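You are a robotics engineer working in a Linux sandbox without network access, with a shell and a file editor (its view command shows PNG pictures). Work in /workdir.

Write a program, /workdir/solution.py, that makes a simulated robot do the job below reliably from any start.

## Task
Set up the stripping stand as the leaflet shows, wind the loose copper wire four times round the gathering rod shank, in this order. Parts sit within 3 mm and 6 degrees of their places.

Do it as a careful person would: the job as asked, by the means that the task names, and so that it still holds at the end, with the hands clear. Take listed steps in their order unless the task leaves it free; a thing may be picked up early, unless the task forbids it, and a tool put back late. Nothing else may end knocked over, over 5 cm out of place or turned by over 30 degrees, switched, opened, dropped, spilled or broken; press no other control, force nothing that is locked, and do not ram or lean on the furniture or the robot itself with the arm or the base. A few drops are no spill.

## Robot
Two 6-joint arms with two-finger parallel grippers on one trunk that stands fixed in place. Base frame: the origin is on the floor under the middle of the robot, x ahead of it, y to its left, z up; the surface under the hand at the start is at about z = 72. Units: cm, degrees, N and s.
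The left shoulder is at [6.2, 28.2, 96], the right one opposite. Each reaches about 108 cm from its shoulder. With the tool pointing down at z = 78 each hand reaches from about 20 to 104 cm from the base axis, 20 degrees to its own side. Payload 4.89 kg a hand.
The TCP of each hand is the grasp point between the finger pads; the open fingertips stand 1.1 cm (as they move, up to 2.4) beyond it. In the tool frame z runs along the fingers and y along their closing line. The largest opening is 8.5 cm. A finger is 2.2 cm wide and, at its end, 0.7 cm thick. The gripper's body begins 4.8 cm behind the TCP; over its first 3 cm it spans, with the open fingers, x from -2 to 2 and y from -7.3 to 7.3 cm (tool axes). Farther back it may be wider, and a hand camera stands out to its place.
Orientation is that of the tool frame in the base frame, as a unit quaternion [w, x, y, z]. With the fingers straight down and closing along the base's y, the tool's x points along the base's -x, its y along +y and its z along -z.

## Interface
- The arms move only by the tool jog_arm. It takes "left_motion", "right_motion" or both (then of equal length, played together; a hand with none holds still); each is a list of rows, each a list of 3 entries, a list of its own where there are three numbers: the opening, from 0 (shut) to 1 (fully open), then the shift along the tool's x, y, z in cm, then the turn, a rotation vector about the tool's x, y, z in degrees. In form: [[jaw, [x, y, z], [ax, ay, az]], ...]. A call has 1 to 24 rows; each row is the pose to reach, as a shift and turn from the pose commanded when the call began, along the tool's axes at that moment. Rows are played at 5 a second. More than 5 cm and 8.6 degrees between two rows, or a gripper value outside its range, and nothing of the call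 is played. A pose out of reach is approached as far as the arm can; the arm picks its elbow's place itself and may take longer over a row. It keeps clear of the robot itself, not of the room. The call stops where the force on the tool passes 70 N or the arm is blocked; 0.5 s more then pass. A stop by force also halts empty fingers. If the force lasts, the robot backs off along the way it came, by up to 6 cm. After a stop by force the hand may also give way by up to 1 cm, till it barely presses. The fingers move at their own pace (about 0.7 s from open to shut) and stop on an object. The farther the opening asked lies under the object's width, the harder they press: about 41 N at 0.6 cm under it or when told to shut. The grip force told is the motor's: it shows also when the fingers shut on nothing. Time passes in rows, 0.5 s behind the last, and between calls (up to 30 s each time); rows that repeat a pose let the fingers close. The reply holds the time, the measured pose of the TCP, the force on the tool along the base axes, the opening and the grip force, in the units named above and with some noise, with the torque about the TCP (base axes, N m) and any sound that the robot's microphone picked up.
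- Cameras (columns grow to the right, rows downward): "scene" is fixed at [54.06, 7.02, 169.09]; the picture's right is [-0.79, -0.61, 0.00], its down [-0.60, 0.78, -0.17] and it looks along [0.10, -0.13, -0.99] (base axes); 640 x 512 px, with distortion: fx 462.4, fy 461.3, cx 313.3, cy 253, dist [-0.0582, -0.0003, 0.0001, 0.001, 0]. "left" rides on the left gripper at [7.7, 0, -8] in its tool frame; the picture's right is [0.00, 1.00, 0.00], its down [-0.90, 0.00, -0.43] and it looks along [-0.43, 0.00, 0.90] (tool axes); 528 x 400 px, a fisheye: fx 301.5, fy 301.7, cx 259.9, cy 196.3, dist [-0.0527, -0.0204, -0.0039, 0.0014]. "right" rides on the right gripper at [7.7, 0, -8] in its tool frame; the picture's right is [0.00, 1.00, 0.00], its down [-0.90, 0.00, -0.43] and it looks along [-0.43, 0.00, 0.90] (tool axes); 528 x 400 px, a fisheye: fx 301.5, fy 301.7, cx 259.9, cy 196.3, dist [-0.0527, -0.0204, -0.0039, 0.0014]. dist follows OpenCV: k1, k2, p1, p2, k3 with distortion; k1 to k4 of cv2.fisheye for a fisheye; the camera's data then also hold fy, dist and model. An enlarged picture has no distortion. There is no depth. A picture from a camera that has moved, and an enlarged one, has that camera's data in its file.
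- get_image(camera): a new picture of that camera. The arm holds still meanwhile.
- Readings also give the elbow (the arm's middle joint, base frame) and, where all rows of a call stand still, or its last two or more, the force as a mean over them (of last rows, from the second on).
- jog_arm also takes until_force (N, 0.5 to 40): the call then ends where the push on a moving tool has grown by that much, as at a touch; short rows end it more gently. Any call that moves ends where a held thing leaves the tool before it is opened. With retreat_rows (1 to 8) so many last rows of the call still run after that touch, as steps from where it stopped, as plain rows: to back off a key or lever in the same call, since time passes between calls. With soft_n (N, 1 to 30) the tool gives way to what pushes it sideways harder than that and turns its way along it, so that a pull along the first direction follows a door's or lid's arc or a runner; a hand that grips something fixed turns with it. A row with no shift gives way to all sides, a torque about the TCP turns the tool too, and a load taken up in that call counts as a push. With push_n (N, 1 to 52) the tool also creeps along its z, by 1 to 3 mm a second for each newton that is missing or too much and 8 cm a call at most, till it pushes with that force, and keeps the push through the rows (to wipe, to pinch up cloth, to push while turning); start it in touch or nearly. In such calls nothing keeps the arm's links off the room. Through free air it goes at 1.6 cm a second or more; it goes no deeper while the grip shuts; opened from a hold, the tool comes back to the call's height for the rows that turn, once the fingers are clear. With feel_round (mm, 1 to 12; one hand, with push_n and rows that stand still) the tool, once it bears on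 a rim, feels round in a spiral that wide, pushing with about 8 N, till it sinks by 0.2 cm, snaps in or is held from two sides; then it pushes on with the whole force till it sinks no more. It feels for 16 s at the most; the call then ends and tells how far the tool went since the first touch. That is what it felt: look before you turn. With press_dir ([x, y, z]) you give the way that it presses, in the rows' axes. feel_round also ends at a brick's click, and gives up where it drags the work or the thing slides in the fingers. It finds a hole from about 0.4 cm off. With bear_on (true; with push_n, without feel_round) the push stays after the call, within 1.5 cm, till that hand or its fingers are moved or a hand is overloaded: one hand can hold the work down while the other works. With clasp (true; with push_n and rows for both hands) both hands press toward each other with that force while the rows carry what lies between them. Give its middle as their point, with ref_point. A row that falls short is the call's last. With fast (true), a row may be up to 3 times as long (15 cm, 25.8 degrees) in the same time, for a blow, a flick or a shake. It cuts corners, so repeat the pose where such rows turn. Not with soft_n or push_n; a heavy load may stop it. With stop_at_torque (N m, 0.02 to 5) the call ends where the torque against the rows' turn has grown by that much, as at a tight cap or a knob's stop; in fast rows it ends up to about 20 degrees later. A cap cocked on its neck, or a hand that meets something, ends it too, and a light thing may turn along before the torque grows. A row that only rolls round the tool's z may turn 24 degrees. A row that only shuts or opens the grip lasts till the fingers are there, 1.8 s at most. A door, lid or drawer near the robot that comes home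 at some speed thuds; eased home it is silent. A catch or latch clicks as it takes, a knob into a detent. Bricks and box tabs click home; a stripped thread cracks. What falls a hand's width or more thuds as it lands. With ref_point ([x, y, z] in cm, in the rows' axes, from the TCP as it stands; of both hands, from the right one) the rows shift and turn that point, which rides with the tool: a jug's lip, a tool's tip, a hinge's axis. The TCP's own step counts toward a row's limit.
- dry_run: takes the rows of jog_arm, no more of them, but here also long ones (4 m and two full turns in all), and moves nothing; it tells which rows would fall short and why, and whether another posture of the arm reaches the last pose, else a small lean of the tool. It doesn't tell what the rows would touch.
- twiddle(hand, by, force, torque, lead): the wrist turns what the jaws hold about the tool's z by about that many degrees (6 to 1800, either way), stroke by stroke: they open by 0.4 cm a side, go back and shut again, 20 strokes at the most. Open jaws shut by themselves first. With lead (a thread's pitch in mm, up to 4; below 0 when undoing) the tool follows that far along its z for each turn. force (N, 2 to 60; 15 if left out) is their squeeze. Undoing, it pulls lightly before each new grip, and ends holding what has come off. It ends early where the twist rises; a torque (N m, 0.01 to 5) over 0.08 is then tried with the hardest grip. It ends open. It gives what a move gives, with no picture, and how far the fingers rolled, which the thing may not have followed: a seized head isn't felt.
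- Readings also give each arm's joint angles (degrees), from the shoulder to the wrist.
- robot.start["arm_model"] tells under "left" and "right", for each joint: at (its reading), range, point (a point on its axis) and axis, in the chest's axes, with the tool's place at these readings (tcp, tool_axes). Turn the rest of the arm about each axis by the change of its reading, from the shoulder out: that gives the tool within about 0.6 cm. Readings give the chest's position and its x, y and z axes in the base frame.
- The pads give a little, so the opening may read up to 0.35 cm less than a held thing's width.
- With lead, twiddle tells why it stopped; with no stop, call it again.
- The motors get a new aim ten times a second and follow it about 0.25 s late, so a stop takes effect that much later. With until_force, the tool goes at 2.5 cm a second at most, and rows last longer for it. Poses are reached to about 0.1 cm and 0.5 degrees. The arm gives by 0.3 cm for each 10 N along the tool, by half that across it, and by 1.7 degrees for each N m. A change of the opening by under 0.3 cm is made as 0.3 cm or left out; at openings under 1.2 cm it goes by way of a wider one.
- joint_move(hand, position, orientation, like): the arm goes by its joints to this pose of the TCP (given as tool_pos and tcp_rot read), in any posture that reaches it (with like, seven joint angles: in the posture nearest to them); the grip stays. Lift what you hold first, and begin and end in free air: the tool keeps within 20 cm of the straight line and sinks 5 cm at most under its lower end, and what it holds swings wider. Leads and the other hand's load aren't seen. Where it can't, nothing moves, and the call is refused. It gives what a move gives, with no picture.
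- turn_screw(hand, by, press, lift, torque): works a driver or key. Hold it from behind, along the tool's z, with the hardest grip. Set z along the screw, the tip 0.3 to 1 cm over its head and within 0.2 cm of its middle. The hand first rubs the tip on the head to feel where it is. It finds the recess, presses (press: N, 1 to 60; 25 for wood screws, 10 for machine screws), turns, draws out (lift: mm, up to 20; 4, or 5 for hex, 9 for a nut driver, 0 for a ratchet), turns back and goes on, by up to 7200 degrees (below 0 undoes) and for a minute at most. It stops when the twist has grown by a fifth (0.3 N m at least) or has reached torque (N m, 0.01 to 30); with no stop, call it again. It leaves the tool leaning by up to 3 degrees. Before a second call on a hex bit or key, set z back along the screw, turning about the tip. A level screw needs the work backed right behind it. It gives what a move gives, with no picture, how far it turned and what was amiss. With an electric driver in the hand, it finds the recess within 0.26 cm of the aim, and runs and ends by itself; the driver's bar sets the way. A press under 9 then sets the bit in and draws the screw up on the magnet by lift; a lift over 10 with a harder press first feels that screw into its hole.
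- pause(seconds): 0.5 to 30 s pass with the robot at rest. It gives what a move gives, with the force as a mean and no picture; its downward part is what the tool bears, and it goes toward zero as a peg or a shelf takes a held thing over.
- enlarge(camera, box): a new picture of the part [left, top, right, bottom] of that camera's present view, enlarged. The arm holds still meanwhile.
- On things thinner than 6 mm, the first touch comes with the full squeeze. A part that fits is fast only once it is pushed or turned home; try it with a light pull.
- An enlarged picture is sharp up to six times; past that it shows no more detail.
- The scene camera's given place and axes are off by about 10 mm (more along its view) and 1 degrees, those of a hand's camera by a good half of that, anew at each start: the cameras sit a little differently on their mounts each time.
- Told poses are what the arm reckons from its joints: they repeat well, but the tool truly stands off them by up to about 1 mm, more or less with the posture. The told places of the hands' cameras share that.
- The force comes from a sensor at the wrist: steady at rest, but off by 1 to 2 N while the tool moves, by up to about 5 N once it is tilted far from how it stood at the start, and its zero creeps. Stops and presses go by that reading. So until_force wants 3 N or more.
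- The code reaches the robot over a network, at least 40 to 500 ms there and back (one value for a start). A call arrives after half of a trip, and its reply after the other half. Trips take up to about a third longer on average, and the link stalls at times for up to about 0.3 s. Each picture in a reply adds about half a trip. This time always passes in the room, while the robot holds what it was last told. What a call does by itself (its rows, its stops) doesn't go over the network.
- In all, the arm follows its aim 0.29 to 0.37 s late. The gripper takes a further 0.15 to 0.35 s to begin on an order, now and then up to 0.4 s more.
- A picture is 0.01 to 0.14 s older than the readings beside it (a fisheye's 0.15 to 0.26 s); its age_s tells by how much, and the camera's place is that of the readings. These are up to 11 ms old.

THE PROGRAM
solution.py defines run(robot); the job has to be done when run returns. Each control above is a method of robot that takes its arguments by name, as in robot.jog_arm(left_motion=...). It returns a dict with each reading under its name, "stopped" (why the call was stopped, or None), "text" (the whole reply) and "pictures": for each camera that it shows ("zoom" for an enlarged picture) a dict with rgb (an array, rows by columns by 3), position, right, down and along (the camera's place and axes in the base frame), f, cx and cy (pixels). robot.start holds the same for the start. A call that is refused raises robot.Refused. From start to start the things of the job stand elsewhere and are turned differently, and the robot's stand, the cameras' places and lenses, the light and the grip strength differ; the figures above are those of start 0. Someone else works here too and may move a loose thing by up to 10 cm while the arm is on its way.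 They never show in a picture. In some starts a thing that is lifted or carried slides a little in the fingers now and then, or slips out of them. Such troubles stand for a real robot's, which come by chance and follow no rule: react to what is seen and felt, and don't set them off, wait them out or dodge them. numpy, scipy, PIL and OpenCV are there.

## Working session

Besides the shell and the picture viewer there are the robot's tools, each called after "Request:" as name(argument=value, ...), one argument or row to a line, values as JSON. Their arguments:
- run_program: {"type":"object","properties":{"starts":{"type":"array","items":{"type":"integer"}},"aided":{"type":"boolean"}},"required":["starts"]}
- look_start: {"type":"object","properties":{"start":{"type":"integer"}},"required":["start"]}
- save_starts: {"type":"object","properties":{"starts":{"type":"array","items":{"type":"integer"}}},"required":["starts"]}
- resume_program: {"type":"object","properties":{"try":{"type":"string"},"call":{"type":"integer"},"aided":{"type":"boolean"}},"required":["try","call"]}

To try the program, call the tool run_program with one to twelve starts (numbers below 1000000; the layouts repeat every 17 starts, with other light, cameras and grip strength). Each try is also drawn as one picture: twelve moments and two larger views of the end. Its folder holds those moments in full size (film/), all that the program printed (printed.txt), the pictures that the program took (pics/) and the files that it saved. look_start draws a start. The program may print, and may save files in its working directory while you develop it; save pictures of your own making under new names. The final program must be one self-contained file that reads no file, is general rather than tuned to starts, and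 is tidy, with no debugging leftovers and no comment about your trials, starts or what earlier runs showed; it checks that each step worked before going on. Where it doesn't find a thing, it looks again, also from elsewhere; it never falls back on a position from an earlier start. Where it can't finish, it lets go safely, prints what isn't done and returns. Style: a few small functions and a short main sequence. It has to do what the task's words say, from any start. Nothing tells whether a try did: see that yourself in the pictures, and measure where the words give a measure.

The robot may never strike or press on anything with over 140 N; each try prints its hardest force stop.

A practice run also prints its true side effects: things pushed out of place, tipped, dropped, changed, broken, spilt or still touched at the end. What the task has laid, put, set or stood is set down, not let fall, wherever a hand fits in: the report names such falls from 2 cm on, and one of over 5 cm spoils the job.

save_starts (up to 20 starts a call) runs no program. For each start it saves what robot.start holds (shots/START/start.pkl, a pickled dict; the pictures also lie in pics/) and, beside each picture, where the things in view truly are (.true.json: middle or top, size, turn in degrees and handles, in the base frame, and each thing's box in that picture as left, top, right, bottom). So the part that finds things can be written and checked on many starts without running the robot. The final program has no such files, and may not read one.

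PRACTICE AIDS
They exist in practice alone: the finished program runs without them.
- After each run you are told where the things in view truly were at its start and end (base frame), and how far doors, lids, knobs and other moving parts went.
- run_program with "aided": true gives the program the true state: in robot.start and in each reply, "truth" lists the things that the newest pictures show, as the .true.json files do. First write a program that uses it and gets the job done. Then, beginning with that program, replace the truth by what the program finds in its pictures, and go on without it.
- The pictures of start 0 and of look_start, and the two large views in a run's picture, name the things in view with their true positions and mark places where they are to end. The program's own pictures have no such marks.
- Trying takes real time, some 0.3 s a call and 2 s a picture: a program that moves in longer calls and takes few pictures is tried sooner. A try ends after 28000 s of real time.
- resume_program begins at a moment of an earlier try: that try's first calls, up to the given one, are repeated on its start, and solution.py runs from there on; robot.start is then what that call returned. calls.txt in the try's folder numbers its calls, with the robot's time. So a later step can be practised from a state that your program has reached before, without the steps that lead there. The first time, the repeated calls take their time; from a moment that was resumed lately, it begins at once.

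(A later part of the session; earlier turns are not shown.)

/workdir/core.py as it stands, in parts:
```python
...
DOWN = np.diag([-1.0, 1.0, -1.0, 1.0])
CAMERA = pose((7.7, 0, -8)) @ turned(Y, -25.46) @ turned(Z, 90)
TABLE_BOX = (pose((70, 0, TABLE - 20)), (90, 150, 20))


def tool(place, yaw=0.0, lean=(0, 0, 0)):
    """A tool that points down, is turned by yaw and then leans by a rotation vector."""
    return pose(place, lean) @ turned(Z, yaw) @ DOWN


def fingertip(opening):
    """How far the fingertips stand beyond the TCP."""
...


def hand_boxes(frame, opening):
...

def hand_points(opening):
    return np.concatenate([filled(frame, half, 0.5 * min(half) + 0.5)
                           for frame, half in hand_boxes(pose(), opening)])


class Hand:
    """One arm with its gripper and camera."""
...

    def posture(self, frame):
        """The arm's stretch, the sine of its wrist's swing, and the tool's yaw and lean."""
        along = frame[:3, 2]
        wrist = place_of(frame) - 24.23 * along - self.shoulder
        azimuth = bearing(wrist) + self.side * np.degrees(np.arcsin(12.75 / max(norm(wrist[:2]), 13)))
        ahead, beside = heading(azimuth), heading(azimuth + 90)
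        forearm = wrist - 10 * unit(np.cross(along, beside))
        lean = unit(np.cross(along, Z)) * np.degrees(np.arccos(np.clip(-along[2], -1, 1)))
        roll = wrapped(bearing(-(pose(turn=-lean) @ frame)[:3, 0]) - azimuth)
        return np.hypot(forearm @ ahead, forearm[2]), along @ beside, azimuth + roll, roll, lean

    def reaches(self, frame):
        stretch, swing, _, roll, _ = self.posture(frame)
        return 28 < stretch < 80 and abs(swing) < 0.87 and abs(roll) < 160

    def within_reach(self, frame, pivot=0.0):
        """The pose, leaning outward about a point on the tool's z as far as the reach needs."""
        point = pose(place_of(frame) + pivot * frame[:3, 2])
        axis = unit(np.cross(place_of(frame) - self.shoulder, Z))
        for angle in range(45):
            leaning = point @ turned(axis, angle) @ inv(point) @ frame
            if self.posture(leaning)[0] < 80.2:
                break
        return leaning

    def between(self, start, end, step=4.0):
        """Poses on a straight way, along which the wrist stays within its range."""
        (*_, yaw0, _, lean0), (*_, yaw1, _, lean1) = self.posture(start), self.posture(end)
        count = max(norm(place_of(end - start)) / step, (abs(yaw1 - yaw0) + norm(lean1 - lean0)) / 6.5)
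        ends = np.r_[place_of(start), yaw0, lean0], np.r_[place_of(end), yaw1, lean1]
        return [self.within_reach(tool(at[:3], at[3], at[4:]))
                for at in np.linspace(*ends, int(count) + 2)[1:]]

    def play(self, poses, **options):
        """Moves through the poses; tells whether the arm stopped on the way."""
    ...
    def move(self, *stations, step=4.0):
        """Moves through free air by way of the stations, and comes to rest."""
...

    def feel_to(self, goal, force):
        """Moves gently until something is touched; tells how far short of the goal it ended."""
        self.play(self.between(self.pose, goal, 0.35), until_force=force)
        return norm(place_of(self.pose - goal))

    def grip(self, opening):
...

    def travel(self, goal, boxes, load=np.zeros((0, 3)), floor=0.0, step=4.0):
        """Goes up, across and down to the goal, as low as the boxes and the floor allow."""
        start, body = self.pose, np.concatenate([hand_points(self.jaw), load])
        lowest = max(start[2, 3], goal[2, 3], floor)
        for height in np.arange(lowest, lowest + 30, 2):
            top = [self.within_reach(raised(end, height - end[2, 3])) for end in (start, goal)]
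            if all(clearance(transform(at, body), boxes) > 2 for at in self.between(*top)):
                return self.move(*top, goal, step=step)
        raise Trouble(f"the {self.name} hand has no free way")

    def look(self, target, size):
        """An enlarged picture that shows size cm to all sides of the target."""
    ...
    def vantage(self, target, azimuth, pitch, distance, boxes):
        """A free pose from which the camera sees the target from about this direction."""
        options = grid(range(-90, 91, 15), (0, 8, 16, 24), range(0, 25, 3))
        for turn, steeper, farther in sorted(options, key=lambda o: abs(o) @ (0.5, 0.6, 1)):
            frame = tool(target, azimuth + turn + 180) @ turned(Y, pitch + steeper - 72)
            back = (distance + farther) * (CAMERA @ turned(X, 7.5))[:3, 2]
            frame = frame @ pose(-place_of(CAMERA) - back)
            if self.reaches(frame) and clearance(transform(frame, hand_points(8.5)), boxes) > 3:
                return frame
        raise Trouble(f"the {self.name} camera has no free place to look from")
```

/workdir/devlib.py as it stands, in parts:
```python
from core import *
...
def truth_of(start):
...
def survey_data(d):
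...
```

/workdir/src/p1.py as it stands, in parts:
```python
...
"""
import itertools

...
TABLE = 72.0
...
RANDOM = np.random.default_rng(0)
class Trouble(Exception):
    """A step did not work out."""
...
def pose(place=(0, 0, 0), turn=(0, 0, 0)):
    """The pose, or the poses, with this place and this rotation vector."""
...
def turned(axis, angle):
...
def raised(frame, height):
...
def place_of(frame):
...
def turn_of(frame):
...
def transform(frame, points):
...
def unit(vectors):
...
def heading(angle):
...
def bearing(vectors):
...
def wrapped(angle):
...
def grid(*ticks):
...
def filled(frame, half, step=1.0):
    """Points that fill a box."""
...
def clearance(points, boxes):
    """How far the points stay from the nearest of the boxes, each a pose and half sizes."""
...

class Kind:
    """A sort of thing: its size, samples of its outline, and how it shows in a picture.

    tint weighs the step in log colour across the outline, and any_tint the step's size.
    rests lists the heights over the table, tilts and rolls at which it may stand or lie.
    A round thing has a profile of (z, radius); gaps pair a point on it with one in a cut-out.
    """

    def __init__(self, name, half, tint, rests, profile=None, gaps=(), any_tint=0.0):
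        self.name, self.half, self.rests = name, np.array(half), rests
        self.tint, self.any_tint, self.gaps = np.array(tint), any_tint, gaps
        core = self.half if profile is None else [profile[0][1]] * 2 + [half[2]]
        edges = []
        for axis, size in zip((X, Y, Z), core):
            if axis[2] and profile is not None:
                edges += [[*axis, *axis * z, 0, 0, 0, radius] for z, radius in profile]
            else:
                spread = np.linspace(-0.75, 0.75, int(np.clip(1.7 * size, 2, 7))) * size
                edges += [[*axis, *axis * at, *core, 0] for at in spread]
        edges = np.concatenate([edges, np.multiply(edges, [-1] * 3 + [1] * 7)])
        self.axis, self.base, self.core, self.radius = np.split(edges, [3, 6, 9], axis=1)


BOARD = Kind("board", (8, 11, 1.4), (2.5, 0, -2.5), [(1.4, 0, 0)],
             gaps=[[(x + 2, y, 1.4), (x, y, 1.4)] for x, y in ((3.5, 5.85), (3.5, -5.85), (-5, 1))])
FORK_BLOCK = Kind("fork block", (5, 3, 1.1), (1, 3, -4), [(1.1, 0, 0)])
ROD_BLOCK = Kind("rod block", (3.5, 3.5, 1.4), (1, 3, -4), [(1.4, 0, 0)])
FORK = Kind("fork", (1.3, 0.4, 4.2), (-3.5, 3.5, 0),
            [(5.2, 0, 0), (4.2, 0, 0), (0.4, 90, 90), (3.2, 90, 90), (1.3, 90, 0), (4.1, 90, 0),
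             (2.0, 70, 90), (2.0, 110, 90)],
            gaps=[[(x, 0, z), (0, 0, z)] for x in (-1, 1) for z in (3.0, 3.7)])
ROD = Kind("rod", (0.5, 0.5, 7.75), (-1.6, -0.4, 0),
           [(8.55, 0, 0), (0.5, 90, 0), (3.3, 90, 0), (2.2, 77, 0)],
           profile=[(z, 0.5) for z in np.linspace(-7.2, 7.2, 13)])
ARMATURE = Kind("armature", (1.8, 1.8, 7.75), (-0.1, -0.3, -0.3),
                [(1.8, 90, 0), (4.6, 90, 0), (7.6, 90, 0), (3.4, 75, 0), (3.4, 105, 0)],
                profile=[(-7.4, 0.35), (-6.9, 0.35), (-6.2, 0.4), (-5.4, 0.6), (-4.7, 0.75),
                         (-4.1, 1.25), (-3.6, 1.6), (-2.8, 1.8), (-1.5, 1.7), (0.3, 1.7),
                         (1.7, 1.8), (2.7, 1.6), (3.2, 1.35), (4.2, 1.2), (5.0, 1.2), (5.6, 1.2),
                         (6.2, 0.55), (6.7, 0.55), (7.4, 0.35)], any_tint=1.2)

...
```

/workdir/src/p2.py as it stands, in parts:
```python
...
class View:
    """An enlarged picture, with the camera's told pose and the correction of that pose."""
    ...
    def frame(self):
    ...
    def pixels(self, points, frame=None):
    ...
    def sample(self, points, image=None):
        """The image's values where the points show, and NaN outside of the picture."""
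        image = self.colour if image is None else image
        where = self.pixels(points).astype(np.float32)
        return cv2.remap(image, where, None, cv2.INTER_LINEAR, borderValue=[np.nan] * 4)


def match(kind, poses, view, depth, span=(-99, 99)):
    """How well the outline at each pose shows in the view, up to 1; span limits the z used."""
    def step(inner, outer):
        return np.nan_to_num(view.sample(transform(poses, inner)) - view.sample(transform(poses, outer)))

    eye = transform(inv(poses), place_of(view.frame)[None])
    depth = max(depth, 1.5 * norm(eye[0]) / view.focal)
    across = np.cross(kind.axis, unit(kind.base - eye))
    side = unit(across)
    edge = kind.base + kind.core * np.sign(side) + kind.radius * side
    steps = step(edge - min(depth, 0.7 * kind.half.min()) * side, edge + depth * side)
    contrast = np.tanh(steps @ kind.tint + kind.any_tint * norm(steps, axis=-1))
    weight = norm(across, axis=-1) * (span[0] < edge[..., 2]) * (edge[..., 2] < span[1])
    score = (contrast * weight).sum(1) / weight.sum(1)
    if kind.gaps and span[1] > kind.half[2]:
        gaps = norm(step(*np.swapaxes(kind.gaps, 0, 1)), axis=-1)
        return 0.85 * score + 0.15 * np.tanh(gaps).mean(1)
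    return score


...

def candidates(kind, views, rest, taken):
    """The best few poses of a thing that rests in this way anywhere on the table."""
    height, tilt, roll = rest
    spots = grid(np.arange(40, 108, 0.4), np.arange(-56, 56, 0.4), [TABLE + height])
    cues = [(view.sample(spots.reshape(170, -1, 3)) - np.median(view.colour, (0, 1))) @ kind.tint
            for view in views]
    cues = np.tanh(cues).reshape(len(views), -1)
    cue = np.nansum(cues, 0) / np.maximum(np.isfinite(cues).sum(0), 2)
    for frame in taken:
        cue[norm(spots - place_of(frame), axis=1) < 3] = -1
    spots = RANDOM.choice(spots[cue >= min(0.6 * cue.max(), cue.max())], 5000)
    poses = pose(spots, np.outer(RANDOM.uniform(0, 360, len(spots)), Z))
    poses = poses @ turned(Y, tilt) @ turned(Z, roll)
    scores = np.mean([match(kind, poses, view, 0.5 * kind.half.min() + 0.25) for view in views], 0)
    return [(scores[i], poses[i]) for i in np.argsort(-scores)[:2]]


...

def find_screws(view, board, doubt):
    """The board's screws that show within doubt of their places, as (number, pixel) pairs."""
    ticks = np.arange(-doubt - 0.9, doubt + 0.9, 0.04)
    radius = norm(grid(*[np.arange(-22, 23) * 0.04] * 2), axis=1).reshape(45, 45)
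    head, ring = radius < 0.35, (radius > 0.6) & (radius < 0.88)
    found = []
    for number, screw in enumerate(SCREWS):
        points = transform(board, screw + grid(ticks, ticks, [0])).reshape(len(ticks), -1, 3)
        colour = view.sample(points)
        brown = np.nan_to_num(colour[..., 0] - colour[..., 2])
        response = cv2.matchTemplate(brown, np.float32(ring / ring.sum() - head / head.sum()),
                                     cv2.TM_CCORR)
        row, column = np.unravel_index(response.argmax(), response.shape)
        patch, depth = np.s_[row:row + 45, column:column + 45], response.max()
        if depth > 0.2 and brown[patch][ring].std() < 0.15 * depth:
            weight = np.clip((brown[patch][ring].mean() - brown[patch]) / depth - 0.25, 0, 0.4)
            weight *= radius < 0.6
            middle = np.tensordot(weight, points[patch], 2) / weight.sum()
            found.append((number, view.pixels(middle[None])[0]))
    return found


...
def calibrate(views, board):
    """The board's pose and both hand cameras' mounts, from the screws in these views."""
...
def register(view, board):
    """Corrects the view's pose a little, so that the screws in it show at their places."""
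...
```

View /workdir/tmp/a.png

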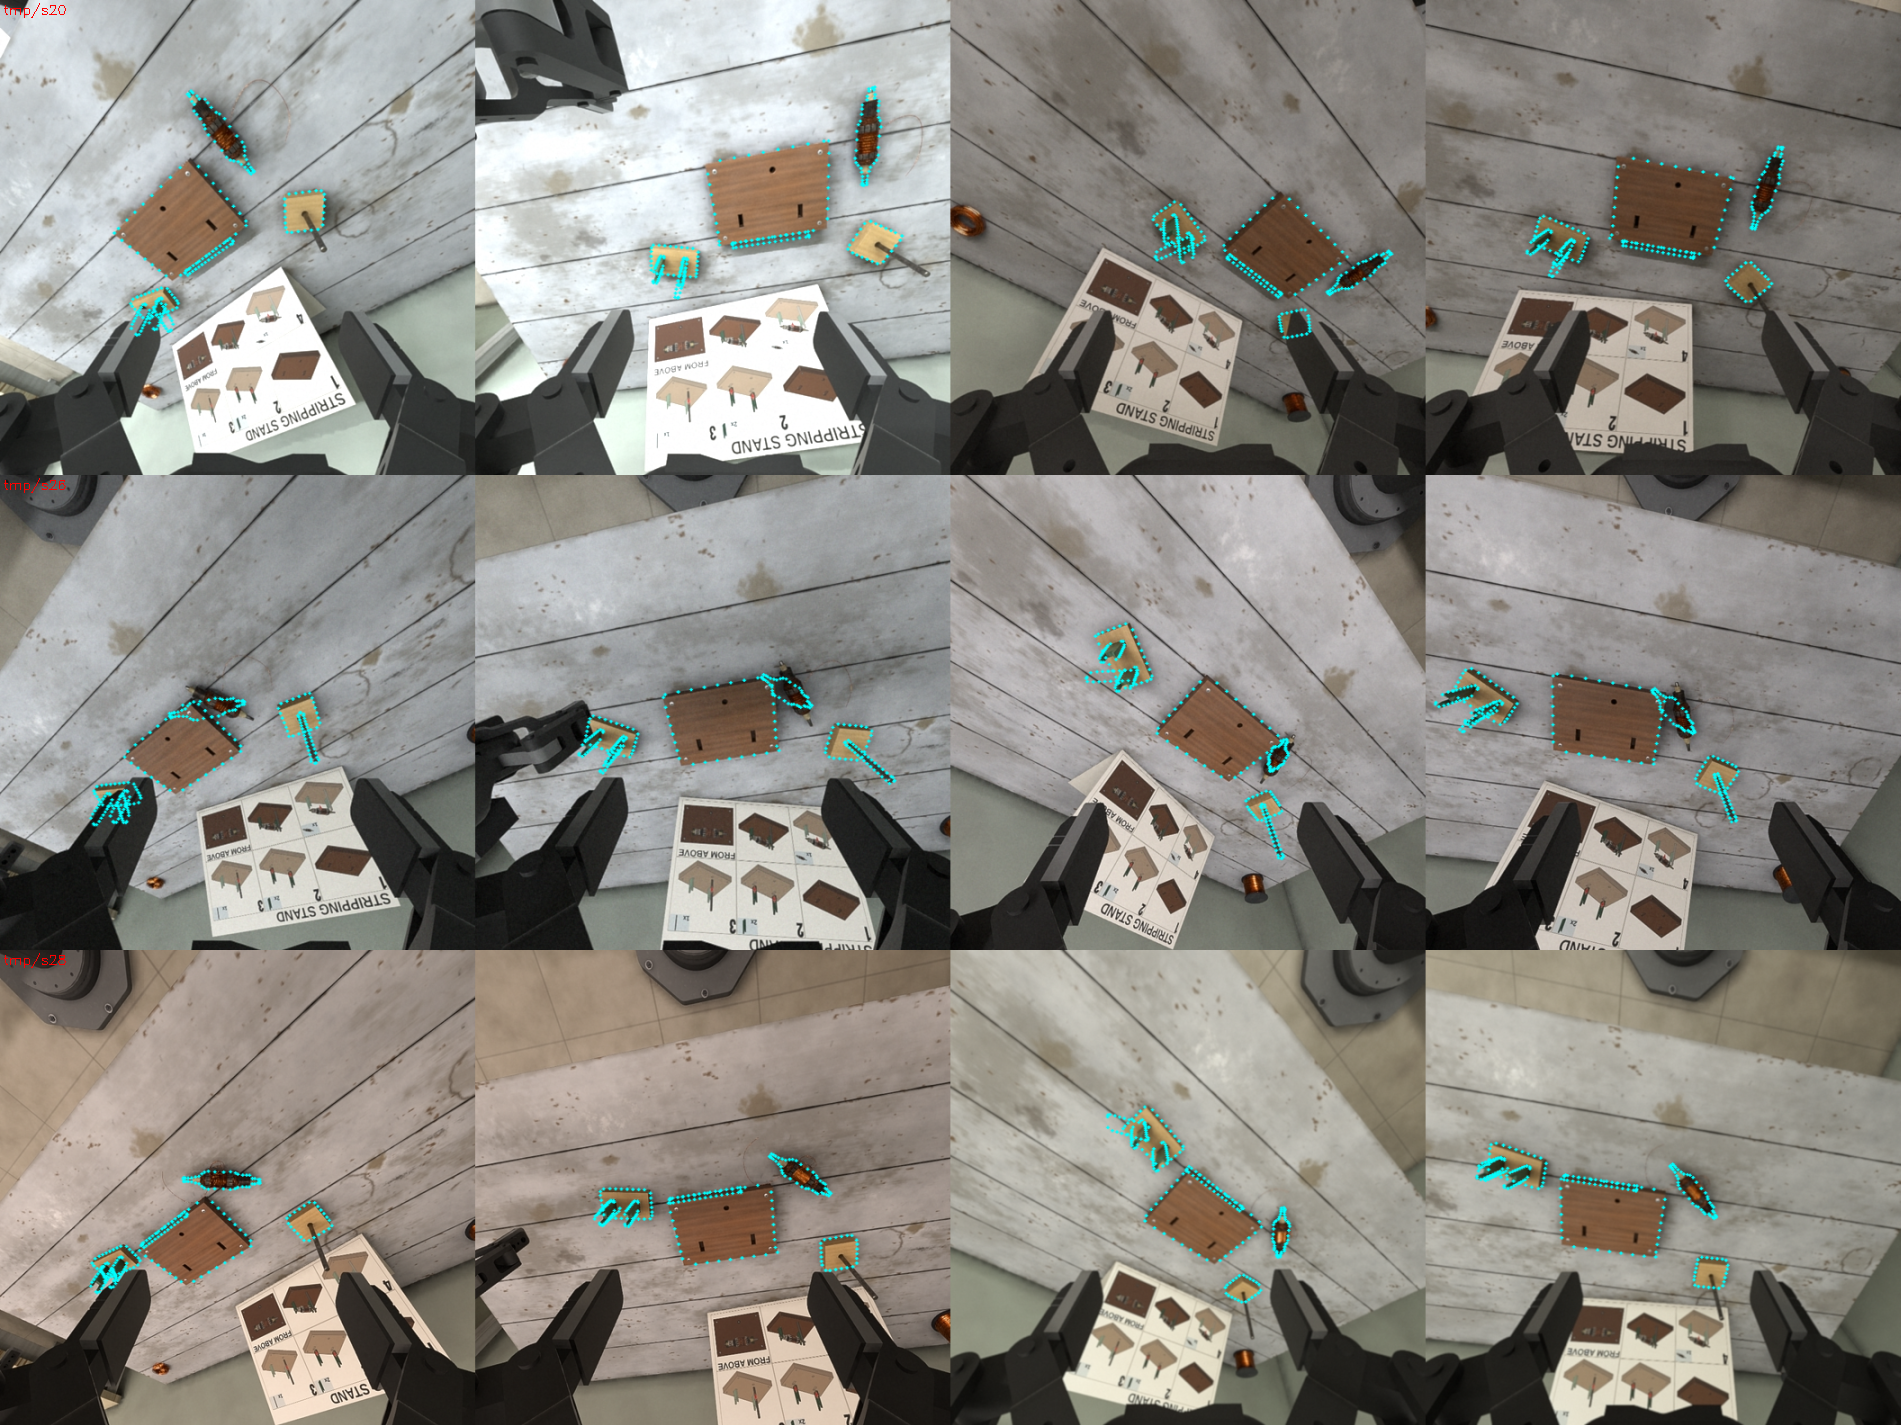

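```bash
cd /workdir && python3 - <<'E'
s=open('src/p1.py').read()
s=s[:s.index('class Kind:')]+'''class Kind:
    """A sort of thing: its size, samples of its outline, and how it shows in a picture.

    tint weighs the step in log colour across the outline, and any_tint the step's size.
    rests lists the heights, tilts and rolls at which it may stand or lie, the usual one first.
    A round thing has a profile of (z, radius). marks are pairs of points that differ by a tint.
    """

    def __init__(self, name, half, tint, rests, profile=None, marks=(), any_tint=0.0):
        self.name, self.half, self.rests = name, np.array(half), rests
        self.tint, self.any_tint, self.marks = np.array(tint), any_tint, np.array(marks)
        core = self.half if profile is None else [profile[0][1]] * 2 + [half[2]]
        edges = []
        for axis, size in zip((X, Y, Z), core):
            if axis[2] and profile is not None:
                edges += [[*axis, *axis * z, 0, 0, 0, radius] for z, radius in profile]
            else:
                spread = np.linspace(-0.75, 0.75, int(np.clip(1.7 * size, 2, 7))) * size
                edges += [[*axis, *axis * at, *core, 0] for at in spread]
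        edges = np.concatenate([edges, np.multiply(edges, [-1] * 3 + [1] * 7)])
        self.axis, self.base, self.core, self.radius = np.split(edges, [3, 6, 9], axis=1)


BRIGHT, RED, GREEN, YELLOW = (0.5, 0.5, 0.5), (2.5, 0, -2.5), (-3.5, 3.5, 0), (1, 3, -4)
BOARD = Kind("board", (8, 11, 1.4), RED, [(1.4, 0, 0)],
             marks=[[(x, y + 2, 1.4), (x, y, 1.4), BRIGHT]
                    for x, y in ((3.5, 5.85), (3.5, -5.85), (-5, 1))])
FORK_BLOCK = Kind("fork block", (5, 3, 1.1), YELLOW, [(1.1, 0, 0)])
ROD_BLOCK = Kind("rod block", (3.5, 3.5, 1.4), YELLOW, [(1.4, 0, 0)])
FORK = Kind("fork", (1.3, 0.4, 4.2), GREEN,
            [(5.2, 0, 0), (4.2, 0, 0), (0.4, 90, 90), (3.2, 90, 90), (1.3, 90, 0), (4.1, 90, 0),
             (2.0, 70, 90), (2.0, 110, 90)],
            marks=[[(x, 0, z), (0, 0, z), GREEN] for x in (-1, 1) for z in (3.0, 3.7)])
ROD = Kind("rod", (0.5, 0.5, 7.75), (-2, -0.5, 0.5),
           [(8.55, 0, 0), (0.5, 90, 0), (3.3, 90, 0), (2.2, 77, 0)],
           profile=[(z, 0.5) for z in np.linspace(-7.2, 7.2, 13)])
ARMATURE = Kind("armature", (1.8, 1.8, 7.75), (-0.1, -0.3, -0.3),
                [(1.8, 90, 0), (4.6, 90, 0), (7.6, 90, 0), (3.4, 75, 0), (3.4, 105, 0)],
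                profile=[(-7.4, 0.35), (-6.9, 0.35), (-6.2, 0.4), (-5.4, 0.6), (-4.7, 0.75),
                         (-4.1, 1.25), (-3.6, 1.6), (-2.8, 1.8), (-1.5, 1.7), (0.3, 1.7),
                         (1.7, 1.8), (2.7, 1.6), (3.2, 1.35), (4.2, 1.2), (5.0, 1.2), (5.6, 1.2),
                         (6.2, 0.55), (6.7, 0.55), (7.4, 0.35)],
                marks=[[-0.6 * Z, 4.7 * Z, RED], [-5.1 * Z, 5.1 * Z, BRIGHT], [-5.1 * Z, -3.7 * Z, BRIGHT]],
                any_tint=0.8)

# Places in the board's frame; its x points from the rod's hole toward the forks.
SCREWS = grid((-6.5, 6.5), (-9.5, 9.5), (1.48,))
FORK_SEATS = pose([(3.5, 5.85, 3.6), (3.5, -5.85, 3.6)])
ROD_SEAT = pose((-5, 1, 7.15))
ARMATURE_SEAT = pose((3.5, 0.55, 6.2), 90 * X) @ turned(Z, -90)
'''
open('src/p1.py','w').write(s)

s=open('src/p2.py').read()
s=s.replace('''    if kind.gaps and span[1] > kind.half[2]:
        gaps = norm(step(*np.swapaxes(kind.gaps, 0, 1)), axis=-1)
        return 0.85 * score + 0.15 * np.tanh(gaps).mean(1)
''','''    if len(kind.marks) and span[1] > kind.half[2]:
        one, other, tint = kind.marks.swapaxes(0, 1)
        return 0.8 * score + 0.2 * np.tanh((step(one, other) * tint).sum(-1)).mean(1)
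''')
old=s[s.index('def candidates('):s.index('def find_screws(')]
new='''def candidates(kind, views, rest, spots):
    """The best two poses, with their matches, of a thing that rests in this way on the spots."""
    height, tilt, roll = rest
    spots = spots + (TABLE + height) * Z
    cues = [(view.sample(spots) - np.median(view.colour[::8, ::8], (0, 1))) @ kind.tint for view in views]
    cue = np.nansum(np.tanh(cues), 0) / np.maximum(np.isfinite(cues).sum(0), 2)
    spots = RANDOM.choice(spots[cue >= min(0.5 * cue.max(), cue.max())], 4000)
    poses = pose(spots, np.outer(RANDOM.uniform(0, 360, len(spots)), Z))
    poses = poses @ turned(Y, tilt) @ turned(Z, roll)
    scores = np.mean([match(kind, poses, view, 0.3 * kind.half.min() + 0.3) for view in views], 0)
    return [(scores[i], poses[i]) for i in np.argsort(-scores)[:2]]


def search(kind, views, middle=(74, 0), radius=56, hints=(), taken=()):
    """The best matching pose of a thing in an area, away from the taken poses, and its match."""
    def free(places):
        return np.all([norm(places[..., :2] - frame[:2, 3], axis=-1) > 2.5 for frame in taken], 0)

    def worth(fit):
        usual = abs(fit[0][2, 3] - TABLE - kind.rests[0][0]) < 0.6
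        return fit[1] + 0.1 * usual - (not free(place_of(fit[0])))

    spots = grid(*[at + np.arange(-radius, radius, 0.4) for at in middle[:2]], [0])
    spots = spots[(spots[:, 0] > 35) & (spots[:, 0] < 110) & free(spots)]
    rough = [found for rest in kind.rests for found in candidates(kind, views, rest, spots)]
    guesses = [guess for _, guess in rough[:1] + sorted(rough[1:], key=lambda found: -found[0])[:3]]
    guesses += [guesses[1] @ turned(Z if kind is BOARD else X, 180), *hints]
    spread = (0.8, 0.8, 0.01, 0.1, 0.1, 6) if len(kind.rests) == 1 else (0.6, 0.6, 0.15, 3, 3, 8)
    fits = [refine(kind, guess, views, np.array(spread)) for guess in guesses]
    return max(((found, np.sort(scores)[-3:].mean()) for found, scores in fits), key=worth)


'''
s=s.replace(old,new)
s=s.replace('''        where = self.pixels(points).astype(np.float32)
        return cv2.remap(image, where, None, cv2.INTER_LINEAR, borderValue=[np.nan] * 4)
''','''        where = self.pixels(points.reshape(-1, 3)).astype(np.float32)
        rows = np.resize(where, (len(where) // 1000 + 1, 1000, 2))
        values = cv2.remap(image, rows, None, cv2.INTER_LINEAR, borderValue=[np.nan] * 4)
        return values.reshape(-1, image.shape[2])[:len(where)].reshape(points.shape[:-1] + (-1,))
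''')
open('src/p2.py','w').write(s)

s=open('src/p3.py').read()
old=s[s.index('    def posture('):s.index('    def within_reach(')]
new='''    def posture(self, frame):
        """The arm's stretch, the swing and the roll of its wrist, and the tool's yaw and lean."""
        along = frame[..., :3, 2]
        wrist = place_of(frame) - 24.23 * along - self.shoulder
        offset = np.arcsin(12.75 / np.maximum(norm(wrist[..., :2], axis=-1), 13))
        azimuth = bearing(wrist) + self.side * np.degrees(offset)
        ahead, beside = heading(azimuth), heading(azimuth + 90)
        forearm = wrist - 10 * unit(np.cross(along, beside))
        lean = unit(np.cross(along, Z)) * np.degrees(np.arccos(np.clip(-along[..., 2:], -1, 1)))
        roll = wrapped(bearing(-(pose(turn=-lean) @ frame)[..., :3, 0]) - azimuth)
        stretch = np.hypot((forearm * ahead).sum(-1), forearm[..., 2])
        return stretch, (along * beside).sum(-1), roll, azimuth + roll, lean

    def effort(self, frame):
        """How awkward a pose is for this arm; endless where it is out of reach."""
        stretch, swing, roll, _, lean = self.posture(frame)
        lean, across = norm(lean, axis=-1), np.maximum(-self.side * frame[..., 1, 3], 0)
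        within = (stretch > 28) & (stretch < 79.7) & (abs(swing) < 0.87) & (abs(roll) < 158) & (lean < 64)
        return np.where(within, (lean / 20) ** 2 + (roll / 110) ** 2 + (across / 18) ** 2, np.inf)

'''
s=s.replace(old,new)
s=s.replace("(*_, yaw0, _, lean0), (*_, yaw1, _, lean1) =","(*_, yaw0, lean0), (*_, yaw1, lean1) =")
s=s.replace('''            if self.reaches(frame) and clearance(transform(frame, hand_points(8.5)), boxes) > 3:
                return frame
''','''            sight = np.linspace(target, place_of(frame @ CAMERA), 30)[7:]
            if (self.effort(frame) < np.inf and clearance(transform(frame, body), boxes) > 3
                    and clearance(sight, boxes) > 0.5):
                return frame
''').replace('''        options = grid(range(-90, 91, 15), (0, 8, 16, 24), range(0, 25, 3))
''','''        options, body = grid(range(-90, 91, 15), (0, 8, 16, 24), range(0, 25, 3)), hand_points(8.5)
''')
open('src/p3.py','w').write(s)
E
cat > src/p4.py <<'E'


# ---------------------------------------------------------------- the bench

class Thing:
    """A thing on the bench. A part also has a seat, and the way into it from where it hovers."""

    def __init__(self, kind, frame=None, seat=None, way=None):
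        self.kind, self.pose, self.seat, self.way, self.seated = kind, frame, seat, way, False


class Bench:
    """The two hands, and what is known of the things in front of them."""

    def __init__(self, robot):
        readings = dict(robot.start)
        self.hands = [Hand(robot, name, readings) for name in ("left", "right")]
        self.board, self.blocks, self.parts, self.surveys = None, [], [], 0

    def other(self, hand):
        return self.hands[hand is self.hands[0]]

    def boxes(self, but=None):
        if not self.blocks:
            return [(pose((80, 0, TABLE)), (40, 60, 17))]
        things = [Thing(BOARD, self.board), *self.blocks, *self.parts]
        return [TABLE_BOX] + [(thing.pose, thing.kind.half) for thing in things
                              if thing is not but and thing.pose is not None]

    def park(self, *hands):
        for hand in hands or self.hands:
            home = tool((50, 36 * hand.side, 104), -20 * hand.side)
            if norm(place_of(hand.pose - home)) > 1:
                hand.travel(home, self.boxes())

    def views(self, hand, target, size, directions, distance=28):
        """Pictures of the target from each (azimuth, pitch), as mirrored to this hand's side."""
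        self.park(self.other(hand))
        views = []
        for azimuth, pitch in directions:
            hand.travel(hand.vantage(target, azimuth * hand.side, pitch, distance, self.boxes()),
                        self.boxes(), jaw=8.5)
            views.append(hand.look(target, size))
        return views

    def overview(self):
        """Wide pictures of the whole table, from other places each time."""
        self.surveys += 1
        shift = 20 * np.sin(2.0 * (self.surveys - 1))
        return [view for hand in self.hands for y, direction in ((20, (140, 62)), (-2, (175, 70)))
                for view in self.views(hand, np.array([80 - abs(shift) / 2, y * hand.side, 74]), 32,
                                       [np.add(direction, (shift, 0))], 52)]


def find_board(bench):
    """Finds the board, measures it and the cameras' mounts by its screws, and lists the parts."""
    wide = bench.overview()
    board, score = search(BOARD, wide)
    if score < 0.3:
        raise Trouble("the board was not found")
    close = [view for hand in bench.hands[::-1]
             for view in bench.views(hand, place_of(board), 15, [(230, 66), (160, 52), (90, 62)], 30)]
    board, mounts = calibrate(close, board)
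    twins = board @ turned(Z, [0, 180])
    bench.board = board = twins[np.argmax(sum(match(BOARD, twins, view, 0.2) for view in close))]
    for eye in bench.hands:
        eye.mount = mounts[eye.name]
    for view in wide:
        view.mount = mounts[view.camera]
    bench.parts = [Thing(FORK, None, board @ seat, -4 * Z) for seat in FORK_SEATS]
    bench.parts += [Thing(ROD, None, board @ ROD_SEAT, -4 * Z),
                    Thing(ARMATURE, None, board @ ARMATURE_SEAT, -board[:3, :3] @ (0, 0.45, 4.4))]
    survey(bench, wide)


def survey(bench, views):
    """Notes where the blocks and the parts that are not yet seated are."""
    bench.blocks = [Thing(kind, search(kind, views)[0]) for kind in (FORK_BLOCK, ROD_BLOCK)]
    hints = {FORK: bench.blocks[0].pose @ pose([(2.5, 0, 4.1), (-2.5, 0, 4.1)], 90 * Z),
             ROD: [bench.blocks[1].pose @ pose(7.15 * Z)], ARMATURE: []}
    taken = [part for part in bench.parts if part.seated]
    for part in bench.parts:
        if not part.seated:
            found, score = search(part.kind, views, hints=hints[part.kind],
                                  taken=[other.pose for other in taken if other.kind is part.kind])
            part.pose = found if score > 0.25 else None
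            taken += [part] if score > 0.25 else []


def locate(bench, part):
    """Measures a loose part from close by."""
    if part.pose is None:
        raise Trouble(f"the {part.kind.name} was not found")
    target = place_of(part.pose)
    hand = bench.hands[int(target[1] < bench.board[1, 3])]
    views = bench.views(hand, target, 13, [(115, 55), (200, 58)])
    taken = [other.pose for other in bench.parts
             if other.kind is part.kind and other is not part and other.pose is not None]
    found, score = search(part.kind, views, target, 4, [part.pose], taken)
    if score < 0.4:
        raise Trouble(f"the {part.kind.name} is not where it was seen")
    part.pose = found


# ---------------------------------------------------------------- seating the parts

def holds(kind, at):
    """Tool poses in a part's frame that grip it at this z, with their widths and shortfalls."""
    rolls = range(0, 360, 90 if kind is FORK else 15)
    tilts = range(60, 121, 6) if kind is ARMATURE else range(0, 61, 6)
    depths = (1.4,) if kind is ARMATURE else (1.6, 0.8, 0.3, 0, -0.2, -0.4, -0.6)
    end, roll, tilt, flip, depth = grid((0, 180)[:1 + (kind is ROD)], rolls, tilts, (0, 180), depths).T
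    width = 2 * kind.half[(roll % 180 == 0).astype(int)]
    frames = turned(X, end) @ pose(at * Z) @ turned(Z, roll) @ turned(Y, tilt) @ DOWN @ turned(Z, flip)
    return raised(frames, 0) @ raised(pose(), depth - fingertip(width)), width, depths[0] - depth


def twins(kind):
    """The turns after which a part fits its seat as well, and how unwelcome each is."""
    if kind is ARMATURE:
        rolls = np.arange(-60, 61, 4)
        return turned(Z, rolls), (rolls / 15) ** 2
    end, roll = grid((0, 180)[:1 + (kind is ROD)], range(0, 360, 180 if kind is FORK else 10)).T
    return turned(Z, roll) @ turned(X, end), 0 * roll


def fits(frame, width, boxes, margin):
    """Whether the hand, open or shut on this width, can come down to the pose."""
    wide = transform(raised(frame, [0, 2.5, 5]), hand_points(width + SLACK))
    return clearance(wide, boxes) > margin and clearance(transform(frame, hand_points(width)), boxes) > margin


def placing(bench, hand, part, hold, width):
    """The easiest free tool pose that has the held part in its seat, and the effort it takes."""
    turns, price = twins(part.kind)
    frames = part.seat @ turns @ hold
    efforts = hand.effort(frames) + price
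    for i in np.argsort(efforts)[:min(12, np.isfinite(efforts).sum())]:
        if fits(frames[i], width, bench.boxes(but=part), 0.4):
            return frames[i]
    return None


def plan(bench, part, at):
    """The hand, the hold and its width with which the part is most easily taken and seated."""
    frames, widths, shortfalls = holds(part.kind, at)
    turns, price = twins(part.kind)
    options = []
    for hand in bench.hands:
        picks = hand.effort(part.pose @ frames) + 3 * shortfalls
        for i in np.flatnonzero(np.isfinite(picks)):
            options.append((picks[i] + (hand.effort(part.seat @ turns @ frames[i]) + price).min(), i, hand))
    options = sorted((option for option in options if option[0] < np.inf), key=lambda option: option[0])
    for _, i, hand in options:
        if (fits(part.pose @ frames[i], widths[i], bench.boxes(but=part), 0.1)
                and placing(bench, hand, part, frames[i], widths[i]) is not None):
            return hand, frames[i], widths[i]
    raise Trouble(f"no hand can take the {part.kind.name} where it is")


def post_watcher(bench, hand, part, busy):
    """Brings the other hand to where it sees the seat from across this hand's own view."""
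    watcher, target = bench.other(hand), place_of(part.seat) + 2 * Z
    own = bearing(place_of(busy[0] @ CAMERA) - target)
    azimuth = min(own + 90, own - 90, key=lambda angle: abs(wrapped(angle - 125 * watcher.side)))
    boxes = bench.boxes(but=part) + [box for frame in busy for box in hand_boxes(frame, 5)]
    watcher.travel(watcher.vantage(target, azimuth, 40, 32, boxes), bench.boxes(), jaw=8.5)


def take(bench, hand, part, hold, width):
    """Looks once more from above the part, then grips it."""
    hand.travel(raised(part.pose @ hold, 7), bench.boxes(), jaw=8.5)
    view = hand.look(place_of(part.pose), 9)
    if refine(part.kind, part.pose, [view], np.array([0.1, 0.1, 0.05, 1, 1, 1]))[1][0] < 0.25:
        raise Trouble(f"the {part.kind.name} has been moved")
    hand.grip(width + SLACK)
    if hand.feel_to(part.pose @ hold, 8, 0.5) > 0.4:
        raise Trouble(f"something is in the way of the {part.kind.name}")
    hand.grip(max(width - 1.2, 0))
    if abs(hand.opening - width + 0.1) > 0.45:
        hand.grip(width + SLACK)
        raise Trouble(f"the {part.kind.name} was missed")


def check_grip(hand, part, width):
    if hand.opening < width - 0.6:
        hand.jaw = width + SLACK
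        raise Trouble(f"the {part.kind.name} slipped out of the fingers")


def measure_hold(bench, hand, part, hold):
    """The hold as it really is, from both cameras; the part may have slid or swung in the grip."""
    guess = hand.pose @ inv(hold)
    views = [register(eye.look(place_of(guess) - 2 * Z, 12), bench.board) for eye in bench.hands]
    free = hold[2, 3] - 3.2
    span = (-99, 99) if part.kind is ARMATURE else (-99, free) if hold[2, 3] > 0 else (free + 6.4, 99)
    found = [refine(part.kind, guess, views, np.array(spread), hand.pose, span)
             for spread in ((0.2, 0.1, 0.4, 1, 2, 1), (0.6, 0.15, 1.2, 1.5, 18, 2))]
    held, scores = max(found, key=lambda fit: fit[1].sum())
    if scores.mean() < 0.25:
        raise Trouble(f"the {part.kind.name} was not seen in the hand")
    return inv(held) @ hand.pose


def insert(bench, hand, part, hold, width):
    """Carries the held part over its seat, lines it up by eye, and lowers it until it sits."""
    floor = TABLE + 22 if part.kind is ARMATURE else 0
    goal = placing(bench, hand, part, hold, width)
    hand.move(raised(hand.pose, 3), step=1)
    hand.travel(pose(-part.way) @ goal, bench.boxes(but=part),
                filled(inv(hold), part.kind.half), floor, step=2.5)
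    for _ in range(7):
        check_grip(hand, part, width)
        hold, aimed = measure_hold(bench, hand, part, hold), goal
        goal = placing(bench, hand, part, hold, width)
        if goal is None:
            raise Trouble(f"the {part.kind.name} has swung too far in the grip")
        change = inv(aimed) @ goal
        hand.move(pose(-part.way) @ goal, step=1.5)
        if norm(place_of(change)) < 0.7 and norm(turn_of(change)) < 5:
            short = hand.feel_to(pose(0.15 * part.way) @ goal, 5)
            check_grip(hand, part, width)
            if short < 1.1:
                return
            hand.move(pose(-part.way) @ goal, step=1.5)
    raise Trouble(f"the {part.kind.name} did not go into its seat")


def release(hand, width):
    hand.grip(width + SLACK)
    hand.move(hand.within_reach(raised(hand.pose, 7)), step=2)


def inspect(bench, parts):
    """Measures parts at their seats, and notes whether they sit there."""
    views = [register(view, bench.board) for hand in bench.hands
             for view in bench.views(hand, place_of(bench.board) + 4 * Z, 14, [(135, 50)], 32)]
    for part in parts:
        span = (-99, 99) if part.kind is ARMATURE else (2.2 - part.kind.half[2], 99)
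        found, scores = refine(part.kind, part.seat, views, np.array([0.3, 0.3, 0.3, 3, 3, 3]), span=span)
        offset = place_of(found - part.seat)
        part.seated = scores.mean() > 0.3 and norm(offset[:2]) < 0.8 and abs(offset[2]) < 0.5
        part.pose = found if part.seated else part.pose


def seat(bench, part):
    """Takes a part from wherever it is and sets it into its seat."""
    locate(bench, part)
    hand, hold, width = plan(bench, part, {FORK: 1.5, ROD: 4.2, ARMATURE: 0}[part.kind])
    pick = part.pose @ hold
    post_watcher(bench, hand, part, [pose(-part.way) @ placing(bench, hand, part, hold, width), pick])
    take(bench, hand, part, hold, width)
    try:
        insert(bench, hand, part, hold, width)
    except Trouble:
        if hand.opening > width - 0.6:
            hand.travel(raised(pick, 8), bench.boxes(but=part), filled(inv(hold), part.kind.half + 2))
            hand.feel_to(pick, 15)
        raise
    finally:
        release(hand, width)
    part.pose = part.seat
    inspect(bench, [part])
    if not part.seated:
        raise Trouble(f"the {part.kind.name} does not sit in its seat")
E
python3 - <<'E'
s=open('/workdir/src/p3.py').read()
s=s.replace('''TABLE_BOX = (pose((70, 0, TABLE - 20)), (90, 150, 20))
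''','''TABLE_BOX = (pose((70, 0, TABLE - 20)), (90, 150, 20))
SLACK = 1.8  # how much wider than a part the fingers open for it
''')
s=s.replace('''    def feel_to(self, goal, force):
        """Moves gently until something is touched; tells how far short of the goal it ended."""
        self.play(self.between(self.pose, goal, 0.35), until_force=force)''','''    def feel_to(self, goal, force, step=0.3):
        """Moves gently until something is touched; tells how far short of the goal it ended."""
        self.play(self.between(self.pose, goal, step), until_force=force)''')
s=s.replace('''floor=0.0, step=4.0):
        """Goes up, across and down to the goal, as low as the boxes and the floor allow."""
''','''floor=0.0, step=4.0, jaw=None):
        """Goes up, across and down to the goal, as low as the boxes and the floor allow."""
        self.jaw = jaw or self.jaw
''')
s=s.replace('''def hand_points(opening):''','''@functools.cache
def hand_points(opening):''')
open('/workdir/src/p3.py','w').write(s)
s=open('/workdir/src/p1.py').read()
open('/workdir/src/p1.py','w').write(s.replace('import itertools','import functools'))
s=open('/workdir/src/p4.py').read()
open('/workdir/src/p4.py','w').write(s.replace('return raised(frames, 0) @ raised(pose(), depth','return frames @ raised(pose(), depth'))
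E
cat > src/p9.py <<'E'


# ---------------------------------------------------------------- the job

def persist(bench, step, *arguments, tries=5):
    """Does a step; after a trouble, it looks over the table anew and tries again."""
    for attempt in range(tries):
        try:
            if attempt and bench.parts:
                survey(bench, bench.overview())
            return step(bench, *arguments)
        except Trouble as trouble:
            print(f"Trouble: {trouble}.")
    raise Trouble(f"gave up after {tries} tries")


def run(robot):
    bench = Bench(robot)
    persist(bench, find_board, tries=3)
    for part in bench.parts:
        persist(bench, seat, part)
    bench.park()
E
cat > harness.py <<'E'


# ======== dev harness (never in the final program)
import pickle, time, traceback
np.set_printoptions(precision=2, suppress=True, linewidth=200)
LOG = dict(n=0, truth={}, calls=0, t0=time.time(), fits=0)
def say(*a):
    print(f"[{LOG['calls']}|{LOG['readings']['time_s']:.0f}]", *a, flush=True)
class Spy:
    def __init__(s, robot): s.robot = robot; s.start = robot.start; s.Refused = robot.Refused
    def __getattr__(s, name):
        def call(**k):
            r = getattr(s.robot, name)(**k); LOG['calls'] += 1
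            if r.get('truth'): LOG['truth'] = r['truth']
            if 'pictures' in r and r['pictures']: LOG['pic_truth'] = r.get('truth')
            extra = [x for x in r['text'].split('\n') if any(w in x.lower() for w in ('sound', 'thud', 'click', 'fell short', 'falls short', 'reach'))]
            if name == 'jog_arm' and (extra or r['stopped'] and 'until_force' not in k): say('   !', (r['stopped'] or '')[:110], [x[:140] for x in extra])
            return r
        return call
_view = View.__init__
def view_init(self, picture, camera, mount):
    _view(self, picture, camera, mount); LOG['n'] += 1; self.n = LOG['n']; self.truth = LOG.get('pic_truth'); self.picture = {k: v for k, v in picture.items()}
View.__init__ = view_init
NAMES = {'fork': 'stand fork', 'rod': 'gathering rod', 'armature': 'scorched armature', 'fork block': 'slotted block', 'rod block': 'rod block'}
def versus(kind, T, views):
    c = [t for v in views[::-1] for t in (v.truth or []) if t['name'] == NAMES.get(kind.name)]
    if not c: return ''
    t = min(c, key=lambda t: norm(place_of(T) - t['centre']))
    return f"err {place_of(T) - t['centre']} true yaw {t.get('yaw')} tilt {t.get('tilt')}"
def dump(tag, views, **k):
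    LOG['fits'] += 1
    pickle.dump(dict(views=[(v.picture, v.camera, v.mount, v.truth) for v in views], **k), open(f"f{LOG['fits']:03d}_{tag}.pkl", 'wb'))
    return LOG['fits']
_search, _refine = search, refine
def search(kind, views, *a, **k):
    global refine
    refine = _refine
    T, s = _search(kind, views, *a, **k)
    refine = spy_refine
    n = dump('search', views, kind=kind.name, a=a, k=k, T=T) if len(kind.rests) > 1 else ''
    if len(kind.rests) > 1 and (a or LOG['calls'] > 45 or s < .45): say(f'search{n}', kind.name, f'{s:.2f}', place_of(T), 'z', T[:3, 2], versus(kind, T, views))
    return T, s
def spy_refine(kind, guess, views, spread, about=None, span=(-99, 99)):
    T, s = _refine(kind, guess, views, spread, about, span)
    n = dump('refine', views, kind=kind.name, guess=guess, spread=spread, about=about, span=span, T=T)
    say(f'  fit{n}', kind.name, s, 'moved', place_of(T - guess), turn_of(T @ inv(guess)).round(1), versus(kind, T, views))
    return T, s
refine = spy_refine
_plan = plan
def plan(bench, part, at):
    t = time.time(); hand, hold, width = _plan(bench, part, at)
    a, b = hand.posture(part.pose @ hold), hand.posture(placing(bench, hand, part, hold, width))
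    say('plan', hand.name, f'w {width} pick yaw {a[3]:.0f} lean {a[4]} place yaw {b[3]:.0f} lean {b[4]} {time.time() - t:.1f}s')
    return hand, hold, width
_feel = Hand.feel_to
def feel_to(self, goal, force, step=0.3):
    r = _feel(self, goal, force, step)
    say(f'  feel {self.name} short {r:.2f}', place_of(self.pose - goal), self.readings[self.name + '_wrist_force'], self.opening)
    return r
Hand.feel_to = feel_to
_bench = Bench.__init__
def bench_init(self, robot):
    _bench(self, robot); LOG['readings'] = self.hands[0].readings; LOG['bench'] = self
Bench.__init__ = bench_init
_persist = persist
def persist(bench, step, *a, **k):
    pickle.dump(dict(board=bench.board, mounts=[h.mount for h in bench.hands], blocks=[b.pose for b in bench.blocks], parts=[(p.pose, p.seat, p.way, p.seated) for p in bench.parts]), open(f"state_{LOG['calls']}.pkl", 'wb'))
    say('=====', step.__name__, *[x.kind.name for x in a if hasattr(x, 'kind')])
    return _persist(bench, step, *a, **k)
_run = run
def run(robot):
    try:
        _run(Spy(robot))
    except Exception:
        print(traceback.format_exc()[-700:])
    say('end', f"real {time.time() - LOG['t0']:.0f}s", 'pictures', LOG['n'])
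E
cat > build.sh <<'E'
#!/bin/sh
# build.sh [extra files...]: main.py from the parts, solution.py with the harness
cd /workdir; cat src/p[1-9].py > main.py; cp main.py core.py; cat main.py "$@" > solution.py; python3 -c "import ast;ast.parse(open('solution.py').read())"; wc -l main.py
E
chmod +x build.sh; ./build.sh harness.py
cat > t7.py <<'E'
from devlib import *
import sys
np.set_printoptions(precision=1,suppress=True)
class R: start=dict(left_opening=8.5,right_opening=8.5)
for d in sorted(glob.glob('runs/015_*')+glob.glob('runs/016_*'))[int(sys.argv[1])::2]:
    s=int(d.split('start')[1]); tr=truth_of(s); wide,cal,board=survey_data(d); t0=time.time()
    b=Bench(R); b.board=board
    b.parts=[Thing(FORK,None,board@s_,-4*Z) for s_ in FORK_SEATS]+[Thing(ROD,None,board@ROD_SEAT,-4*Z),Thing(ARMATURE,None,board@ARMATURE_SEAT,-4*Z)]
    survey(b,wide); out=[]
    for part,name in zip(b.parts,('stand fork','stand fork','gathering rod','scorched armature')):
        T=part.pose; t=min([t for t in tr if t['name']==name],key=lambda t:norm(np.array(t['centre'])-place_of(T))); e=place_of(T)-t['centre']
        a=wrapped(bearing(T[:3,2])-t['yaw']) if part.kind is ARMATURE else np.degrees(np.arccos(T[2,2]))
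        try:
            h,hold,w=plan(b,part,{FORK:1.5,ROD:4.2,ARMATURE:0}[part.kind]); p=h.posture(T@hold); q=h.posture(placing(b,h,part,hold,w))
            pl=f'{h.name[0]} {w} {p[3]:.0f}/{norm(p[4]):.0f}>{q[3]:.0f}/{norm(q[4]):.0f}'
        except Trouble as x: pl='NOPLAN'
        out.append(f'{norm(e[:2]):.1f} {e[2]:+.1f} {a:+.0f} {pl}'); part.pose=part.seat
    print(s,' | '.join(out),f'{time.time()-t0:.0f}s',flush=True)
E
export OMP_NUM_THREADS=1; python3 t7.py 0 > tmp/o0 2>&1 & python3 t7.py 1 > tmp/o1 2>&1; wait; cat tmp/o0 tmp/o1
```

```text
743 main.py
17 0.3 +0.2 +4 r 0.8 26/4>-0/0 | 0.3 +0.1 +5 r 0.8 28/5>-0/0 | 0.2 +0.1 +3 l 1.0 -16/3>-25/0 | 0.1 -0.0 -1 l 3.6 -64/1>-90/0 12s
22 0.2 +0.0 +4 r 0.8 -0/4>-0/0 | 0.1 +0.0 +2 r 0.8 2/2>-0/0 | 0.2 +0.1 +3 l 1.0 -9/3>-20/0 | 0.3 -0.0 -0 l 3.6 42/12>90/12 10s
19 0.2 +0.0 +5 r 0.8 -7/5>0/0 | 0.3 +0.0 +5 r 0.8 -4/5>0/0 | 0.1 +0.0 +2 l 1.0 -4/2>-30/0 | 0.1 +0.1 -0 l 3.6 -102/0>-90/0 11s
23 0.3 -0.0 +5 r 0.8 32/5>-0/0 | 0.4 +0.0 +6 r 0.8 33/6>-0/0 | 0.1 +0.0 +3 l 1.0 -16/3>-20/0 | 0.1 -0.0 +1 l 3.6 22/1>-90/0 13s
25 0.2 +0.1 +4 r 0.8 27/4>-0/0 | 0.2 -0.0 +4 r 0.8 26/4>-0/0 | 0.0 -0.0 +2 l 1.0 -17/2>-30/0 | 0.1 +0.0 +0 l 3.6 -75/1>-90/0 13s
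27 0.1 +0.1 +4 r 0.8 -39/4>-0/0 | 0.3 +0.1 +6 r 0.8 -42/2>-0/6 | 0.1 -0.0 +1 l 1.0 -14/1>-30/0 | 0.1 -0.0 -1 l 3.6 -11/1>90/0 11s
30 0.2 +0.0 +4 r 0.8 -10/4>-0/0 | 0.1 -0.1 +1 r 0.8 -16/1>-0/0 | 0.1 +0.0 +2 l 1.0 -16/2>-30/0 | 0.1 +0.1 +0 l 3.6 -77/1>-90/0 15s
63 0.3 +0.1 +4 r 0.8 5/4>-0/0 | 0.3 +0.0 +5 r 0.8 4/5>-0/0 | 0.1 +0.0 +177 l 1.0 -10/3>-25/0 | 0.1 +0.0 -0 l 3.6 -88/1>-90/0 10s
21 0.2 +0.1 +3 r 0.8 -35/14>-0/12 | 0.2 +0.0 +2 r 0.8 -33/2>-0/0 | 0.3 +0.0 +4 l 1.0 -9/4>-25/0 | 0.2 -0.1 -0 l 3.6 39/1>90/4 12s
18 0.2 +0.1 +2 r 0.8 18/2>-0/0 | 0.3 +0.0 +2 r 0.8 20/2>-0/0 | 0.1 +0.0 +1 l 1.0 -12/1>-35/0 | 0.1 +0.1 +0 r 3.6 73/0>90/0 11s
20 0.2 +0.1 +4 r 0.8 -18/4>-0/0 | 0.2 +0.1 +5 r 0.8 -18/5>-0/0 | 0.2 +0.1 +4 l 1.0 3/4>-20/0 | 0.3 -0.1 -1 l 3.6 0/0>90/0 11s
24 0.0 -0.0 +3 r 0.8 -35/3>0/0 | 0.1 -0.1 +2 r 0.8 -36/2>0/0 | 0.2 +0.1 +3 l 1.0 -5/9>-20/6 | 0.1 +0.1 +0 l 3.6 61/2>90/0 11s
26 0.2 +0.1 +5 r 0.8 -34/5>-0/0 | 0.1 +0.1 +3 r 0.8 -35/3>-0/0 | 0.2 +0.1 +3 l 1.0 -7/3>-30/0 | 0.1 -0.1 -1 r 3.6 21/1>90/0 12s
28 0.3 -0.0 +2 r 0.8 -15/8>-0/6 | 0.2 +0.1 +4 r 0.8 -11/4>-0/0 | 0.2 +0.0 +3 l 1.0 -9/8>-25/6 | 0.1 -0.1 +0 r 3.6 48/2>-90/0 13s
32 0.2 +0.1 +4 r 0.8 -30/4>-0/0 | 0.3 +0.1 +4 r 0.8 -31/4>-0/0 | 0.2 +0.1 +3 l 1.0 -9/3>-25/0 | 0.1 +0.1 -0 l 3.6 -85/0>-90/0 13s
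```

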